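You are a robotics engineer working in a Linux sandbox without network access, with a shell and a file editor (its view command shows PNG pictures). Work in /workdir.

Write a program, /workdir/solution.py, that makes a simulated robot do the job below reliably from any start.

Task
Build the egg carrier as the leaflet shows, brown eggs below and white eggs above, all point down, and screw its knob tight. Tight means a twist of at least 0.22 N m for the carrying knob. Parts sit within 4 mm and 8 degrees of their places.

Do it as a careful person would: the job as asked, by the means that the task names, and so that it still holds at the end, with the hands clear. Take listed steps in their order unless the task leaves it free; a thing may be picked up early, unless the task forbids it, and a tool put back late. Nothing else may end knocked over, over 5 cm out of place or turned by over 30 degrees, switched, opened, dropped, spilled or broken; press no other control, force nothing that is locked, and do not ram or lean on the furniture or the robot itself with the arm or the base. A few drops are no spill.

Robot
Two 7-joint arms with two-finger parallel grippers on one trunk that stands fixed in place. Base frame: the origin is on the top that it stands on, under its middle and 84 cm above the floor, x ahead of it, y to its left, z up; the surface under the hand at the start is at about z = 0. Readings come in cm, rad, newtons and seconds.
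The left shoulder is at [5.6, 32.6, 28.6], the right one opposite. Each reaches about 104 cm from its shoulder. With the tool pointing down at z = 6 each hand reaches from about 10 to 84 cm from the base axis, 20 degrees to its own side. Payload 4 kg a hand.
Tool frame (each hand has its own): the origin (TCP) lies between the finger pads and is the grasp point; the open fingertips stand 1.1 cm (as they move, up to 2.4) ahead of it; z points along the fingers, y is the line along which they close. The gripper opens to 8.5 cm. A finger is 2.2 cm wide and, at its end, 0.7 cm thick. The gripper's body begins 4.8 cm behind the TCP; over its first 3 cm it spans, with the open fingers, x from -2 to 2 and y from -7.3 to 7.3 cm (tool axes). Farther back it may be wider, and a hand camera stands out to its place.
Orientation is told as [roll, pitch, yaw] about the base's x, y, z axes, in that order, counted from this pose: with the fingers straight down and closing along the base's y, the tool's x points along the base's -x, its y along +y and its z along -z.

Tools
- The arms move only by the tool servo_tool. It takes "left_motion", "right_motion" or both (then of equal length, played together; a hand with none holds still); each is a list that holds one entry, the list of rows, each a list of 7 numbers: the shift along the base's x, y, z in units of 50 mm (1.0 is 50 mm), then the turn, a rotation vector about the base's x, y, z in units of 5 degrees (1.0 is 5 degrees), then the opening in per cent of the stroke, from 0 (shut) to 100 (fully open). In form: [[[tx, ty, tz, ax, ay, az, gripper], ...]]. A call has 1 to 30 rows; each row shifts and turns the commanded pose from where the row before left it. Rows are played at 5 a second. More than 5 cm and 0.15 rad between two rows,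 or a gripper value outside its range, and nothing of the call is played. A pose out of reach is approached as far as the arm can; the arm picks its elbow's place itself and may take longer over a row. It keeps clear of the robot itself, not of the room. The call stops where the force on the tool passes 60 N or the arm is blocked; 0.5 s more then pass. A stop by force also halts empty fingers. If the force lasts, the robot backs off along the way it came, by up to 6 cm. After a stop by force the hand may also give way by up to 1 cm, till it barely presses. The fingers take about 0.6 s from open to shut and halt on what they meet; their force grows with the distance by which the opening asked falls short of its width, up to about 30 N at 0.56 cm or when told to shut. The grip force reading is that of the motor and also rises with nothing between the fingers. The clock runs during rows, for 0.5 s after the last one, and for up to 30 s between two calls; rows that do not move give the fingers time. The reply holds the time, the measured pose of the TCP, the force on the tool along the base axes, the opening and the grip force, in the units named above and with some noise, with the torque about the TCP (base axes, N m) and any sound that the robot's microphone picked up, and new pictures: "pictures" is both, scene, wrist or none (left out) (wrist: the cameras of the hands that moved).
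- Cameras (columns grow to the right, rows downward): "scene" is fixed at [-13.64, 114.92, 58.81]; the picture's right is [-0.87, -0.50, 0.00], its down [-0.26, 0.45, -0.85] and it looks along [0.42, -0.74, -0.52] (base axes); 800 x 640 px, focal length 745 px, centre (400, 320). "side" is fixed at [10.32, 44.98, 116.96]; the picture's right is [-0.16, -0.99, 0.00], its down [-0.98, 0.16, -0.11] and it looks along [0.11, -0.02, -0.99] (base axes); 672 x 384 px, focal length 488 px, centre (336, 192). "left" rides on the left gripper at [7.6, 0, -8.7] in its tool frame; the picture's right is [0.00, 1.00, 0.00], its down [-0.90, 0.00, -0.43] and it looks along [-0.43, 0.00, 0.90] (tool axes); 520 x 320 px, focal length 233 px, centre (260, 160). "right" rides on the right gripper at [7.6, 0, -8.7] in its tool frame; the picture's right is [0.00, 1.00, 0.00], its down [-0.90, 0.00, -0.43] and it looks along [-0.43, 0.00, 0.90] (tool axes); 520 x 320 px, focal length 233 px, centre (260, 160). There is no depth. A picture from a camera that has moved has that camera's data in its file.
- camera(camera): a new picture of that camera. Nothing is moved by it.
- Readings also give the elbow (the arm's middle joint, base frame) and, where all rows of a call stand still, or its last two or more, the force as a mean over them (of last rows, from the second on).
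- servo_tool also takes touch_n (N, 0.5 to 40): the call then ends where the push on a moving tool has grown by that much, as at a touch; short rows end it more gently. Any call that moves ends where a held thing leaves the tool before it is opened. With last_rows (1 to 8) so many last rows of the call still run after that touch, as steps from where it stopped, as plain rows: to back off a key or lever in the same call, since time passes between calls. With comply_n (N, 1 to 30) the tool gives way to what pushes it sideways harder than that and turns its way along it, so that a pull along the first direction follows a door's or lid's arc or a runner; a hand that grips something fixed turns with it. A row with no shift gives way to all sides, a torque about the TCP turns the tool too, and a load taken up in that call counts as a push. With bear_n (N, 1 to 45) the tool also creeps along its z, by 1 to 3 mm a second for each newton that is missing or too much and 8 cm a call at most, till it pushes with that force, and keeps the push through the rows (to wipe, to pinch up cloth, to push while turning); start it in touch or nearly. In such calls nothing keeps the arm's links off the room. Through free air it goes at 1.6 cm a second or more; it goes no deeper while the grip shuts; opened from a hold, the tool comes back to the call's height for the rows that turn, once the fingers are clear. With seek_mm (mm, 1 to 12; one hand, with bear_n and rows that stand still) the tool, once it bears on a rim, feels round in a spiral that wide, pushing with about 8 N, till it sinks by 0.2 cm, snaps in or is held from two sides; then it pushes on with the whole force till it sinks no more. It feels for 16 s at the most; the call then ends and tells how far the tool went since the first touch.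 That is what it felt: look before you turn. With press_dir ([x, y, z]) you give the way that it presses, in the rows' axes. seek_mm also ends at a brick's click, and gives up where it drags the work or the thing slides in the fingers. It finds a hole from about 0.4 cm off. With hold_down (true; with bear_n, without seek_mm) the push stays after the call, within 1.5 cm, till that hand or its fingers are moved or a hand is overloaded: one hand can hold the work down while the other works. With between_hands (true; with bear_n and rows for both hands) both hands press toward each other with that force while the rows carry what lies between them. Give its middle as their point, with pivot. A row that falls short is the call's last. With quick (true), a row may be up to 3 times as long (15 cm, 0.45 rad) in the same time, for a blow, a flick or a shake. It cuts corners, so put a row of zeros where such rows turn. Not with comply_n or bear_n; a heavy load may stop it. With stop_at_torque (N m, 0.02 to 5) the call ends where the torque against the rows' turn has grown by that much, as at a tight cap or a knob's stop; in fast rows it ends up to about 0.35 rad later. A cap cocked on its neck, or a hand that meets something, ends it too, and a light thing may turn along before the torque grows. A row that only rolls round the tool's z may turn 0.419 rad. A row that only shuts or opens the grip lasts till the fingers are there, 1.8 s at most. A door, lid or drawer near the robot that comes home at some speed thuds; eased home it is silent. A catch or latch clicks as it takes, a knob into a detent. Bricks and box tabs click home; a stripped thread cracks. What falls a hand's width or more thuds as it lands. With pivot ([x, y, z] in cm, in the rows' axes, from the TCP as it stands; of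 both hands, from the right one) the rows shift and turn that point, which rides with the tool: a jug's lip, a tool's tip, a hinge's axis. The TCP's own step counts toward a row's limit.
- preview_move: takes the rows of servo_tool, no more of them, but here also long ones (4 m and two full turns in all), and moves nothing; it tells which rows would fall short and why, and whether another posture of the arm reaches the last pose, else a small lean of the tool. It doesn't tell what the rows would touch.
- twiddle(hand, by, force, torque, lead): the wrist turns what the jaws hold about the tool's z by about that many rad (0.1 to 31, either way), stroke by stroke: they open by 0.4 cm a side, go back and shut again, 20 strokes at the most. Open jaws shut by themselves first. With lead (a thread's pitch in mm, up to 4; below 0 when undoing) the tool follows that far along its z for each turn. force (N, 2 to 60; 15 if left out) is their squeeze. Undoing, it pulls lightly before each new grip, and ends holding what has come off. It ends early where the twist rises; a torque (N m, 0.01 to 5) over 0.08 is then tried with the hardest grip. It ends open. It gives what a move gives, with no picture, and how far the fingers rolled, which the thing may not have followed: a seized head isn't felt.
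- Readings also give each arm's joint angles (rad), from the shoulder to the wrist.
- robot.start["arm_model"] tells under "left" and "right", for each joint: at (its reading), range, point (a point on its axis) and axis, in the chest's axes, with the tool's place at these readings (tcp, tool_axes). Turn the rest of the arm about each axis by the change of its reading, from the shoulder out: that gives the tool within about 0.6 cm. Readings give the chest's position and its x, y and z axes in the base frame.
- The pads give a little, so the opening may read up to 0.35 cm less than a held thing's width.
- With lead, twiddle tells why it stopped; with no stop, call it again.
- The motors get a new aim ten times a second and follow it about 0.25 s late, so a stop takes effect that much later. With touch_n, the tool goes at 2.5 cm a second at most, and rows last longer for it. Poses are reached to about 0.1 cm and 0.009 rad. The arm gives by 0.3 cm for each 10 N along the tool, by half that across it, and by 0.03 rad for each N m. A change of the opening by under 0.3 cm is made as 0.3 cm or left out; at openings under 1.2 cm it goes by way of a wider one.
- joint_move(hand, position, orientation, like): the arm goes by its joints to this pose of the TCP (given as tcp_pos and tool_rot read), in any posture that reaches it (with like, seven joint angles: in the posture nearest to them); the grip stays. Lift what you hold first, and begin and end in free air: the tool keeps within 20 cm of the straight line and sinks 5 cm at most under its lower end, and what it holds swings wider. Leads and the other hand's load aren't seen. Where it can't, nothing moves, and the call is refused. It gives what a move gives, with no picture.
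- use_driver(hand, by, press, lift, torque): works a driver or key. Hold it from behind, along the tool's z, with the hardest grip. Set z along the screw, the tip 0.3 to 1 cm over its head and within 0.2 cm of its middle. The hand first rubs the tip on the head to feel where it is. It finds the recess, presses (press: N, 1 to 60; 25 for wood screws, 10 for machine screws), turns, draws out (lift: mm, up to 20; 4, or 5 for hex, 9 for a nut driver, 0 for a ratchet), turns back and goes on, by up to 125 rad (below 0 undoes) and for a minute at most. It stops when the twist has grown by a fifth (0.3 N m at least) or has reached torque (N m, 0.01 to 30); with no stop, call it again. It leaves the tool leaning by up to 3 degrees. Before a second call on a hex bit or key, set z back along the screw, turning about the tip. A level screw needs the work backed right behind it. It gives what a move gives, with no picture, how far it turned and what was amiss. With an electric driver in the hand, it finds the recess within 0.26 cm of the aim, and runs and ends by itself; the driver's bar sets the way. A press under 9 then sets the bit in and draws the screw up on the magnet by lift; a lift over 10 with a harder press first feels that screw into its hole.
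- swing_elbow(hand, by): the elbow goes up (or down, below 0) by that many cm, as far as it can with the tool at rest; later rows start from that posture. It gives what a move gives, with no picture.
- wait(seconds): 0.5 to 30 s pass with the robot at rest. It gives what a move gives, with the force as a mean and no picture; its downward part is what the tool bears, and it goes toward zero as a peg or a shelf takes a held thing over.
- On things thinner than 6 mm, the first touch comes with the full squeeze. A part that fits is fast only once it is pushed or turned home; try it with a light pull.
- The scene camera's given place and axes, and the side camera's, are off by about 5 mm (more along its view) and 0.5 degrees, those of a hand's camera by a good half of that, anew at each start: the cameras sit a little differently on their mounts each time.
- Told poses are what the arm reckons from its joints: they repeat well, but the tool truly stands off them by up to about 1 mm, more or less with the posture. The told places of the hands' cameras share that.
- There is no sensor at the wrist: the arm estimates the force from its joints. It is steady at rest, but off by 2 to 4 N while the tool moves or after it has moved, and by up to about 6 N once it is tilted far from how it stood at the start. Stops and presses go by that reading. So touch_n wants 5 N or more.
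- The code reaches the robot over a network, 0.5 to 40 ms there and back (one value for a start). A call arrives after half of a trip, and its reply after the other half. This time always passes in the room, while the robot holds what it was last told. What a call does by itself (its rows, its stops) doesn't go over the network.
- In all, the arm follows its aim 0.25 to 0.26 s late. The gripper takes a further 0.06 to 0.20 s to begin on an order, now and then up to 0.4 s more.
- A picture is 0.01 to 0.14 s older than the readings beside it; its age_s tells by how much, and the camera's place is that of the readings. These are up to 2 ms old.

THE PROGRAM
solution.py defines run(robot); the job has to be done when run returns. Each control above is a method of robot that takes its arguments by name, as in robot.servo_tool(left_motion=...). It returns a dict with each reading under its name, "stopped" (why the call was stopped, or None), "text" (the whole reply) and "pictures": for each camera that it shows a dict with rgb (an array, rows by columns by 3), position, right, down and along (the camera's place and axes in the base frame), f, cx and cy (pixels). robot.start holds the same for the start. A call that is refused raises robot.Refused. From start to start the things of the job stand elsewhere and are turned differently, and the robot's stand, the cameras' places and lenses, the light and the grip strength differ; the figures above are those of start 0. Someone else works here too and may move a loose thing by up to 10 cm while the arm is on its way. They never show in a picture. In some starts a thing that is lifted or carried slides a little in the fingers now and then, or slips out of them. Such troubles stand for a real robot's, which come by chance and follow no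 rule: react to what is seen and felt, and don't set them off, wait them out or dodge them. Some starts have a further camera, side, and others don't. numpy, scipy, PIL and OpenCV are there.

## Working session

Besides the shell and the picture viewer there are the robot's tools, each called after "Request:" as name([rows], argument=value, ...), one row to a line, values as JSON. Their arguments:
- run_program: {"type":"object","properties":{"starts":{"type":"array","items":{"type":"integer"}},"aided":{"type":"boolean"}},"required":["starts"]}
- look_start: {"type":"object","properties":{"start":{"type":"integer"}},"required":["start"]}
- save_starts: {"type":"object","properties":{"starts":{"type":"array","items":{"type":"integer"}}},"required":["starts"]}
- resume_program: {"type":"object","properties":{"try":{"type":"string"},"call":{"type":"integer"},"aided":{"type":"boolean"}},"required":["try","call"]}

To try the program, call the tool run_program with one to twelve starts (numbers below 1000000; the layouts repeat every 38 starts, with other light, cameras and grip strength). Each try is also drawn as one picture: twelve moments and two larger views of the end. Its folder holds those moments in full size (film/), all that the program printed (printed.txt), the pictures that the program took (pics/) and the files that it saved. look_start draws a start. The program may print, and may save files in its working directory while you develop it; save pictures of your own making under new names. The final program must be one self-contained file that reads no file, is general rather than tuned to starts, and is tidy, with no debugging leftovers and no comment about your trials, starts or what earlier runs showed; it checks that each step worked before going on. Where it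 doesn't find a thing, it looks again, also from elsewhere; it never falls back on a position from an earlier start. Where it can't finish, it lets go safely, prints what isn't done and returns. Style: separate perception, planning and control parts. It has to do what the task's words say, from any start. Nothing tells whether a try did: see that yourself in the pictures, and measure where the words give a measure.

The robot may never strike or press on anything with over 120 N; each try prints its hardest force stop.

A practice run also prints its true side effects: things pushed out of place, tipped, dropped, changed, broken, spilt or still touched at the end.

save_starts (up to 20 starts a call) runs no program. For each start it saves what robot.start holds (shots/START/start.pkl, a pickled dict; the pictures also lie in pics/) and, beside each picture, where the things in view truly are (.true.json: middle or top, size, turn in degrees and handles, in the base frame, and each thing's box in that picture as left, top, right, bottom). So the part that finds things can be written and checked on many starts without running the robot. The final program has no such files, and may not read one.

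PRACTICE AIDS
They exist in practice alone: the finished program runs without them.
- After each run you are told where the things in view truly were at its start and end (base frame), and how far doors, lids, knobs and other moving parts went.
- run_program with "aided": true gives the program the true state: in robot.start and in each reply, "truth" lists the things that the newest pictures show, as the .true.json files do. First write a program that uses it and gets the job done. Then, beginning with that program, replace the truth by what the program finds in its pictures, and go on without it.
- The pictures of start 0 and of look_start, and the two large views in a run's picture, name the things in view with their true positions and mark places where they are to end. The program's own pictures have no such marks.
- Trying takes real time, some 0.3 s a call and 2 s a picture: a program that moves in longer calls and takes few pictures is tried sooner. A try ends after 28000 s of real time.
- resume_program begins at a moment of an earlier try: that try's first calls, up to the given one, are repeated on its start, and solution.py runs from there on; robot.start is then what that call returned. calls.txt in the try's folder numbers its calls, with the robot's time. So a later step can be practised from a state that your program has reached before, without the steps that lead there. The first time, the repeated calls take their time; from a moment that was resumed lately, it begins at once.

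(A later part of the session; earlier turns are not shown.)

```bash
cd /workdir && ls -la . src exp && wc -l src/*.py && cat mk.sh && cat src/a_head.py src/a_log.py src/b_parts.py
```

```text
.:
total 216
drwxr-xr-x 10 agent agent  4096 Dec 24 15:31 .
drwxr-xr-x 22 root  root   4096 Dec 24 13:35 ..
drwxr-xr-x  2 agent agent  4096 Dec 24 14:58 __pycache__
-rw-r--r--  1 agent agent  1837 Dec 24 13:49 base_x.py
-rw-r--r--  1 agent agent  1233 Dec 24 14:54 col_t.py
-rw-r--r--  1 agent agent   769 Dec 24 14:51 dev.py
-rw-r--r--  1 agent agent   234 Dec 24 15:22 ed.py
drwxr-xr-x  2 agent agent  4096 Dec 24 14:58 exp
-rw-r--r--  1 agent agent  1671 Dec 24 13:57 kin_t.py
-rw-r--r--  1 agent agent  2794 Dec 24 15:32 log.txt
-rw-r--r--  1 agent agent  4300 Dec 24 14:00 meas.py
-rw-r--r--  1 agent agent  2872 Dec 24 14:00 meas1.py
-rw-r--r--  1 agent agent  3069 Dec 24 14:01 meas2.py
-rwxr-xr-x  1 agent agent   209 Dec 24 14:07 mk.sh
-rw-r--r--  1 agent agent  1006 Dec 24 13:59 ov_t.py
drwxr-xr-x  2 agent agent  4096 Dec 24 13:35 pics
-rw-r--r--  1 agent agent   840 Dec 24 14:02 room2.py
-rw-r--r--  1 agent agent  1469 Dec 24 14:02 room3.py
-rw-r--r--  1 agent agent  1258 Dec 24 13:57 room_t.py
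drwxr-xr-x 25 agent agent  4096 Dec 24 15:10 runs
drwxr-xr-x 41 agent agent  4096 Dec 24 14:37 shots
-rw-r--r--  1 agent agent 60049 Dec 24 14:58 solution.py
drwxr-xr-x  2 agent agent  4096 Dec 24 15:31 src
drwxr-xr-x  3 agent agent  4096 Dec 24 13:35 start0
-rw-r--r--  1 agent agent  1135 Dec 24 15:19 sv.py
-rw-r--r--  1 agent agent  1536 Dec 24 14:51 t1.py
-rw-r--r--  1 agent agent  1699 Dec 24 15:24 t10.py
-rw-r--r--  1 agent agent  1216 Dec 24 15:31 t11.py
-rw-r--r--  1 agent agent   449 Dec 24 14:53 t2.py
-rw-r--r--  1 agent agent   362 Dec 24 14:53 t3.py
-rw-r--r--  1 agent agent  1252 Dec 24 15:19 t4.py
-rw-r--r--  1 agent agent  1629 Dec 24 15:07 t5.py
-rw-r--r--  1 agent agent   842 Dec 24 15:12 t6.py
-rw-r--r--  1 agent agent   600 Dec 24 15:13 t7.py
-rw-r--r--  1 agent agent   945 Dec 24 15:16 t8.py
-rw-r--r--  1 agent agent   994 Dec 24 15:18 t9.py
-rw-r--r--  1 agent agent  1796 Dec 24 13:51 tl.py
-rw-r--r--  1 agent agent   316 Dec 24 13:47 tools_truth.py
drwxr-xr-x  2 agent agent  4096 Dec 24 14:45 view

exp:
total 48
drwxr-xr-x  2 agent agent 4096 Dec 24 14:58 .
drwxr-xr-x 10 agent agent 4096 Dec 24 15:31 ..
-rw-r--r--  1 agent agent 1545 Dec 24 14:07 arm.py
-rw-r--r--  1 agent agent 6649 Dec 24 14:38 common.py
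-rw-r--r--  1 agent agent  478 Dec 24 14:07 e1.py
-rw-r--r--  1 agent agent 1844 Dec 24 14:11 e2.py
-rw-r--r--  1 agent agent  533 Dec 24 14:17 e3.py
-rw-r--r--  1 agent agent 1302 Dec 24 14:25 e4.py
-rw-r--r--  1 agent agent 2907 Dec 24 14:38 e5.py
-rw-r--r--  1 agent agent 1776 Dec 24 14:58 fake.py
-rw-r--r--  1 agent agent 2061 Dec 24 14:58 survey.py

src:
total 100
drwxr-xr-x  2 agent agent  4096 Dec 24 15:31 .
drwxr-xr-x 10 agent agent  4096 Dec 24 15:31 ..
-rw-r--r--  1 agent agent  2164 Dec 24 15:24 a_head.py
-rw-r--r--  1 agent agent   306 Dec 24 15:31 a_log.py
-rw-r--r--  1 agent agent 13401 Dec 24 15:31 b_parts.py
-rw-r--r--  1 agent agent  9084 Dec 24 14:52 c_robot.py
-rw-r--r--  1 agent agent 16260 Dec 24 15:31 d1_outline.py
-rw-r--r--  1 agent agent  8927 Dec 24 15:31 d2_find.py
-rw-r--r--  1 agent agent  8454 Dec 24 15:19 e1_space.py
-rw-r--r--  1 agent agent 11288 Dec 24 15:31 e2_grasp.py
-rw-r--r--  1 agent agent  3861 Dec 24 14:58 f_arm.py
   67 src/a_head.py
    4 src/a_log.py
  304 src/b_parts.py
  178 src/c_robot.py
  302 src/d1_outline.py
  169 src/d2_find.py
  175 src/e1_space.py
  205 src/e2_grasp.py
   80 src/f_arm.py
 1484 total
#!/bin/bash
# usage: mk.sh files... -> solution.py
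out=/workdir/solution.py; : > $out
first=1
for f in "$@"; do [ $first = 1 ] || printf '\n\n' >> $out; first=0; cat $f >> $out; done
python -m py_compile $out
"""Builds the egg carrier of the leaflet with two arms and their hand cameras.

The file has five parts: models (parts, robot, kitchen), perception, planning,
control, and the job itself.  Lengths are in cm, in the robot's base frame.
"""
from dataclasses import dataclass, field, replace
from functools import cache, cached_property
from itertools import islice

import cv2
import numpy as np
from scipy.spatial.transform import Rotation

X, Y, UP = np.eye(3)
TOOL_DOWN = np.diag([-1.0, 1.0, -1.0])


def unit(v):
    v = np.asarray(v, float)
    return v / np.maximum(np.linalg.norm(v, axis=-1, keepdims=True), 1e-12)


def length(v):
    return np.sqrt((np.asarray(v, float) ** 2).sum(-1))


def turn(rotvec):
    return Rotation.from_rotvec(rotvec).as_matrix()


def turn_between(a, b):
    """Rotation vector(s) that take the orientation a to the orientation b."""
    return Rotation.from_matrix(b @ np.swapaxes(a, -1, -2)).as_rotvec()


def spin(degrees):
    """Rotation(s) about the vertical."""
    return turn(np.multiply.outer(np.radians(degrees), UP))


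def upright_to(axis):
    """The least rotation that takes the vertical to this axis."""
    normal = np.cross(UP, axis)
    if length(normal) < 1e-9:
        return np.eye(3) if axis[2] > 0 else turn(np.pi * X)
    return turn(unit(normal) * np.arctan2(length(normal), axis[2]))


def angle(a, b):
    """Angle between two directions, in degrees."""
    return np.degrees(np.arccos(np.clip((unit(a) * unit(b)).sum(-1), -1, 1)))


def tool_axes(heading, tilt):
    """Tool orientation(s): turned by heading about the vertical, and tilted about the
    closing line so that the camera sinks (tilt > 0) or rises (tilt < 0).  In degrees."""
    return spin(heading) @ turn(np.multiply.outer(-np.radians(tilt), Y)) @ TOOL_DOWN


def grid(*values):
    """All combinations of the values, as one flat array for each."""
    return [axis.ravel().astype(float) for axis in np.meshgrid(*values, indexing="ij")]


def circle(radius, z=0.0, n=48, centre=(0.0, 0.0)):
    a = np.arange(n) * 2 * np.pi / n
    return np.stack([centre[0] + radius * np.cos(a), centre[1] + radius * np.sin(a), np.full(n, z)], 1)
import time  # DEV
np.set_printoptions(precision=2, suppress=True, linewidth=200)  # DEV
CLOCK = [0.0, 0]  # DEV
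def log(*a): print(f'[{CLOCK[1]} t{CLOCK[0]:.0f} c{time.process_time():.0f}]', *[round(float(x), 2) if isinstance(x, (float, np.floating)) else x for x in a], file=open('log.txt', 'a'))  # DEV
# =============================================================================
# Models: the parts and the kitchen
# =============================================================================

@dataclass(frozen=True, eq=False)
class Solid:
    """A box, drum or egg-like ellipsoid, with the berth that the robot gives it."""
    form: str
    p: np.ndarray
    half: tuple
    R: np.ndarray = field(default_factory=lambda: np.eye(3))
    berth: float = 0.0

    def distance(self, points):
        local, half = (points - self.p) @ self.R, np.array(self.half)
        if self.form == "egg":
            scaled = length(local / half)
            return scaled * (scaled - 1) / np.maximum(length(local / half ** 2), 1e-9)
        if self.form == "drum":
            out = np.stack([length(local[..., :2]) - half[0], np.abs(local[..., 2]) - half[2]], -1)
        else:
            out = np.abs(local) - half
        return length(np.maximum(out, 0)) + np.minimum(out.max(-1), 0)

    def chord(self, points, eye):
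        """How much of the line from each point to the eye runs inside."""
        start, way = (points - self.p) @ self.R / self.half, (eye - points) @ self.R / self.half
        enter, leave = 0.0, 1.0
        for axes in {"box": ([0], [1], [2]), "drum": ([0, 1], [2]), "egg": ([0, 1, 2],)}[self.form]:
            a = (way[..., axes] ** 2).sum(-1) + 1e-12
            b = (start[..., axes] * way[..., axes]).sum(-1)
            root = np.sqrt(np.maximum(b * b - a * ((start[..., axes] ** 2).sum(-1) - 1), 0))
            enter, leave = np.maximum(enter, (-b - root) / a), np.minimum(leave, (root - b) / a)
        return np.maximum(leave - enter, 0) * length(eye - points)


def box(low, high, berth=0.0):
    low, high = np.array(low, float), np.array(high, float)
    return Solid("box", (low + high) / 2, tuple((high - low) / 2), berth=berth)


def bar(a, b, radius, berth=0.0):
    a, b = np.array(a, float), np.array(b, float)
    return Solid("drum", (a + b) / 2, (radius, radius, length(b - a) / 2), upright_to(unit(b - a)), berth)


@dataclass(frozen=True)
class Shape:
    """A round part: its profile (radius, height above its middle) from the underside round to
    the top, the width and the stretch of its axis at which it is gripped, and the ring of six
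    holes that it may have."""
    profile: tuple
    grip: tuple = ()
    hole_ring: float = 0.0
    hole_radius: float = 0.0

    @cached_property
    def drums(self):
        """Radius, bottom and top of the drums that enclose it."""
        return [(max(r, s), a, b) for (r, a), (s, b) in zip(self.profile, self.profile[1:]) if b > a]

    @cached_property
    def radius(self):
        return max(r for r, _ in self.profile)

    @cached_property
    def half_height(self):
        return -min(z for _, z in self.profile)


def egg_shape(radius=2.14, half=2.85, taper=0.105):
    t = np.linspace(0, np.pi, 61)
    return Shape(tuple(zip(radius * np.sin(t) * (1 - taper * np.cos(t)), -half * np.cos(t))), (2 * radius, 0.3, 0.3))


def bored(*outside):
    """The profile of a part that slides on the post."""
    low, high = outside[0][1], outside[-1][1]
    return (BORE, low + 0.3), (BORE, low), *outside, (BORE, high), (BORE, high - 0.3)


BORE, POST_RADIUS, POST_LENGTH = 0.5, 0.45, 18.4
SHAPES = {
    "brown egg": egg_shape(),
    "white egg": egg_shape(),
    "short spacer": Shape(bored((1.0, -1.0), (1.0, 1.0)), (2.0, -1.0, 1.0)),
    "long spacer": Shape(bored((1.0, -2.1), (1.0, 2.1)), (2.0, -2.1, 2.1)),
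    "plate": Shape(bored((7.8, -1.1), (7.8, -0.75), (1.1, -0.75), (1.1, 1.1)), (2.2, -0.75, 1.1), 5.3, 1.85),
    "lid": Shape(bored((5.8, -1.1), (5.8, -0.75), (1.1, -0.75), (1.1, 1.1)), (2.2, -0.75, 1.1), 3.6, 0.8),
    "knob": Shape(((0.45, -1.5), (0.45, -1.8), (0.95, -1.8), (0.95, -0.3), (1.8, 0.0), (1.8, 1.4), (1.4, 1.8), (0, 1.8)),
                  (3.6, 0.0, 1.4)),
    "stand": Shape(((0, -0.6), (6.0, -0.6), (6.0, 0.6), (POST_RADIUS, 0.6), (POST_RADIUS, 17.2),
                    (0.4, 17.2), (0.4, 0.6 + POST_LENGTH), (0, 0.6 + POST_LENGTH))),
    "tray": Shape(((0, -1.0), (15.3, -1.0))),
}
TRAY_HALF = (12.2, 9.2, 1.0)
TRAY_HOLES = np.array([(x, y, 1.0) for x in (-9, -3, 3, 9) for y in (-6, 0, 6)], float)
EGG_WAIST = 0.3         # the widest ring lies this far above an egg's middle
EGG_SEAT = 1.2          # an egg's middle above the hole that it sits in
MAT_TOP = 1.4
BILL = ["short spacer", "plate", *["brown egg"] * 6, "long spacer", "plate", *["white egg"] * 6,
        "long spacer", "lid", "knob"]       # in the order of the leaflet's steps


@dataclass(eq=False)
class Part:
    """A thing of the job; the third column of R is its axis, up when it is the right way up."""
    kind: str
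    p: np.ndarray
    R: np.ndarray = field(default_factory=lambda: np.eye(3))

    @property
    def shape(self):
        return SHAPES[self.kind]

    @property
    def axis(self):
        return self.R[:, 2]

    @property
    def lean(self):
        return angle(self.axis, UP)

    @property
    def is_egg(self):
        return self.kind.endswith("egg")

    @property
    def is_spacer(self):
        return self.kind.endswith("spacer")

    def at(self, local):
        return self.p + np.asarray(local, float) @ self.R.T

    def moved(self, p, R):
        """This part, given in the frame p, R, as seen from the base."""
        return Part(self.kind, p + R @ self.p, R @ self.R)

    def seen_from(self, p, R):
        return Part(self.kind, (self.p - p) @ R, R.T @ self.R)

    def shifted(self, by):
        return Part(self.kind, self.p + by, self.R)

    def turned(self, R, pivot):
        return Part(self.kind, pivot + R @ (self.p - pivot), R @ self.R)

    def take_pose(self, other):
        self.p, self.R = other.p, other.R

    def holes(self):
        if self.kind == "tray":
            return self.at(TRAY_HOLES)
        return self.at(circle(self.shape.hole_ring, self.shape.drums[0][2], 6))

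    def drop(self):
        """How far its lowest point lies under its middle."""
        r, z = np.array(self.shape.profile).T
        return np.max(r * length(self.axis[:2]) - z * self.axis[2])

    def solids(self, berth=0.0):
        if self.is_egg:
            half = self.shape.radius, self.shape.radius, self.shape.half_height - 0.05
            return [Solid("egg", self.at(0.12 * UP), half, self.R, berth)]
        if self.kind == "tray":
            return [Solid("box", self.p, TRAY_HALF, self.R, berth)]
        return [Solid("drum", self.at((a + b) / 2 * UP), (r, r, (b - a) / 2), self.R, berth)
                for r, a, b in self.shape.drums]

    def balls(self):
        """Balls (x, y, z, radius) that outline the part."""
        if self.is_egg:
            local = [(0, 0, EGG_WAIST, self.shape.radius), (0, 0, 1.0, 1.85), (0, 0, -0.6, 1.9), (0, 0, -1.35, 1.5)]
        else:
            local = [(x, y, z, 0.0) for r, a, b in self.shape.drums for z in np.linspace(a, b, 1 + round(b - a))
                     for x, y, _ in circle(r, n=max(8, round(5 * r)))]
            local += [(x, y, z, 0.3) for r, a, _ in self.shape.drums for ring in np.arange(2.0, r - 0.5, 1.6)
                      for x, y, z in circle(ring, a + 0.3, round(3.5 * ring))]
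        local = np.array(local, float)
        return np.hstack([self.at(local[:, :3]), local[:, 3:]])


class Kitchen:
    """The fixed furnishing round the mat.  The robot stands somewhere along the counter, so
    all of it is laid out from the place of the egg tray, which the cameras give."""

    def __init__(self, tray):
        self.origin = tray.p * (1, 1, 0) - (6.0, 19.3, 0)
        self.mat = self._box((-9.0, -57.5, 0), (21.0, 29.5, MAT_TOP))
        self.counter = self._box((-35, -170, -10), (45, 31.5, 0))
        slope = turn(np.radians(28) * Y)
        self.leaflet = Solid("box", self.origin + (31.4, -19.8, 13.5), (0.5, 21.0, 15.6), slope, 0.15)
        self.behind_leaflet = [self._box((25.5, -41, 0), (45, 1, 3))]
        self.pegs = [self._post(16.4, y, 0.35, 2.5, 0.15) for y in (-22.5, -16.5, -10.5)]
        self.clutter = [
            self._post(34.3, 11.8, 6.2, 17.5, 0.4),            # canister
            self._post(26.0, -52.0, 3.7, 24.0, 0.6),           # washing-up liquid
            self._post(33.0, -46.5, 4.8, 29.5, 0.6),           # spray bottle
            self._post(23.5, -65.0, 6.0, 16.5, 0.6),           # jug
            self._box((-8.5, -99, 0), (19.5, -71, 11.5), 0.6),  # pan
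            self._box((20, -130, 0), (45, -68, 22), 1.0),      # colander and tubs
            self._box((30, -68, 0), (45, -50, 32), 1.0),       # bottles
        ]
        self.walls = [
            self._box((13.7, -10.5, 46.5), (45, 46, 140), 1.2),   # shelf with the dish rack
            self._box((15.5, -115, 45.5), (45, -10, 140), 1.2),   # spice shelves
            self._box((28, -13, 36), (45, -7, 47), 1.0),          # shelf brackets
            self._box((44, -200, -10), (60, 200, 140), 1.5),      # back wall
            self._box((19.5, 44.5, -84), (45, 160, 140), 1.5),    # side wall
        ]

    def _box(self, low, high, berth=0.0):
        return box(self.origin + low, self.origin + high, berth)

    def _post(self, x, y, radius, height, berth):
        return bar(self.origin + (x, y, 0), self.origin + (x, y, height), radius, berth)

    def solids(self):
        return [self.mat, self.counter, self.leaflet] + self.pegs + self.clutter + self.walls


class Obstacles:
    """Distances to a set of solids."""

    def __init__(self, solids):
        self.solids = list(solids)
        middles = np.array([s.p for s in self.solids]).reshape(-1, 3)
        spans = np.array([np.abs(s.R) @ s.half + s.berth for s in self.solids]).reshape(-1, 3)
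        self.low, self.high = middles - spans, middles + spans

    def clearance(self, centres, radii, limit=3.0):
        """The least gap, up to the limit, of each of n groups of balls (n, m, 3)."""
        gaps = np.full(len(centres), limit)
        if not len(centres):
            return gaps
        reach = np.broadcast_to(radii, centres.shape[1:2]) + limit
        low, high = (centres - reach[:, None]).min(1), (centres + reach[:, None]).max(1)
        near = ((low[:, None] < self.high) & (high[:, None] > self.low)).all(2)
        for k in np.flatnonzero(near.any(0)):
            rows, solid = near[:, k], self.solids[k]
            gaps[rows] = np.minimum(gaps[rows], (solid.distance(centres[rows]) - radii).min(1) - solid.berth)
        return gaps

    def hide(self, points, eye):
        """Which of the points cannot be seen from the eye."""
        hidden = np.zeros(len(points), bool)
        if len(points) and self.solids:
            middle = points.mean(0)
            way, spread = unit(eye - middle), length(points - middle).max()
            offset, size = (self.low + self.high) / 2 - middle, length(self.high - self.low) / 2 + spread
            along = np.clip(offset @ way, 0, length(eye - middle))
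            for k in np.flatnonzero(length(offset - along[:, None] * way) < size):
                hidden |= self.solids[k].chord(points, eye) > 0.35
        return hidden


class World:
    """What is known of the scene: the fixtures, the loose parts and the parts built in."""

    def __init__(self, tray):
        self.tray, self.kitchen, self.stand = tray, Kitchen(tray), None
        self.loose, self.built = [], []

    def parts(self):
        return [part for part in (self.tray, self.stand, *self.built, *self.loose) if part]

    def solids(self, without=()):
        return self.kitchen.solids() + [s for part in self.parts() if part not in without for s in part.solids()]

    def room(self, *without):
        return Obstacles(self.solids(without))

    def floor(self, points, reach=0.0):
        """Height of the highest surface that could bear a thing within the reach of these points."""
        height = np.zeros(np.shape(points)[:-1])
        for base in [self.kitchen.mat] + [part.solids()[0] for part in (self.tray, self.stand) if part]:
            level = np.asarray(points) * (1, 1, 0) + base.p[2] * UP
            height = np.where(base.distance(level) < reach, np.maximum(height, base.p[2] + base.half[2]), height)
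        return height

    def holes(self):
        """The holes in which an egg can sit."""
        return np.vstack([part.holes() for part in (self.tray, *self.built) if part.kind in ("tray", "plate")])

    @property
    def post_top(self):
        return self.stand.at(self.stand.shape.profile[-1][1] * UP)[2]

    def on_post(self, part):
        return not part.is_egg and length((part.p - self.stand.p)[:2]) < 0.8 and part.lean < 15

    def missing(self, kind):
        return BILL.count(kind) - sum(part.kind == kind for part in self.parts())

    def spots(self, pitch, area=None):
        """Points on the counter and the mat that the furnishing leaves free: all round the job, or
        within an area given by its middle and radius."""
        x, y = grid(np.arange(-28, 38, pitch), np.arange(-68, 32, pitch))
        points = self.kitchen.origin + np.stack([x, y, 0 * x], 1)
        if area is not None:
            points = points[length((points - area[0])[:, :2]) < area[1]]
        points[:, 2] = self.floor(points)
        furnishing = Obstacles(self.kitchen.clutter + [self.kitchen.leaflet] + self.kitchen.behind_leaflet)
        return points[furnishing.clearance(points[:, None] + UP, np.zeros(1)) > 0]
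```

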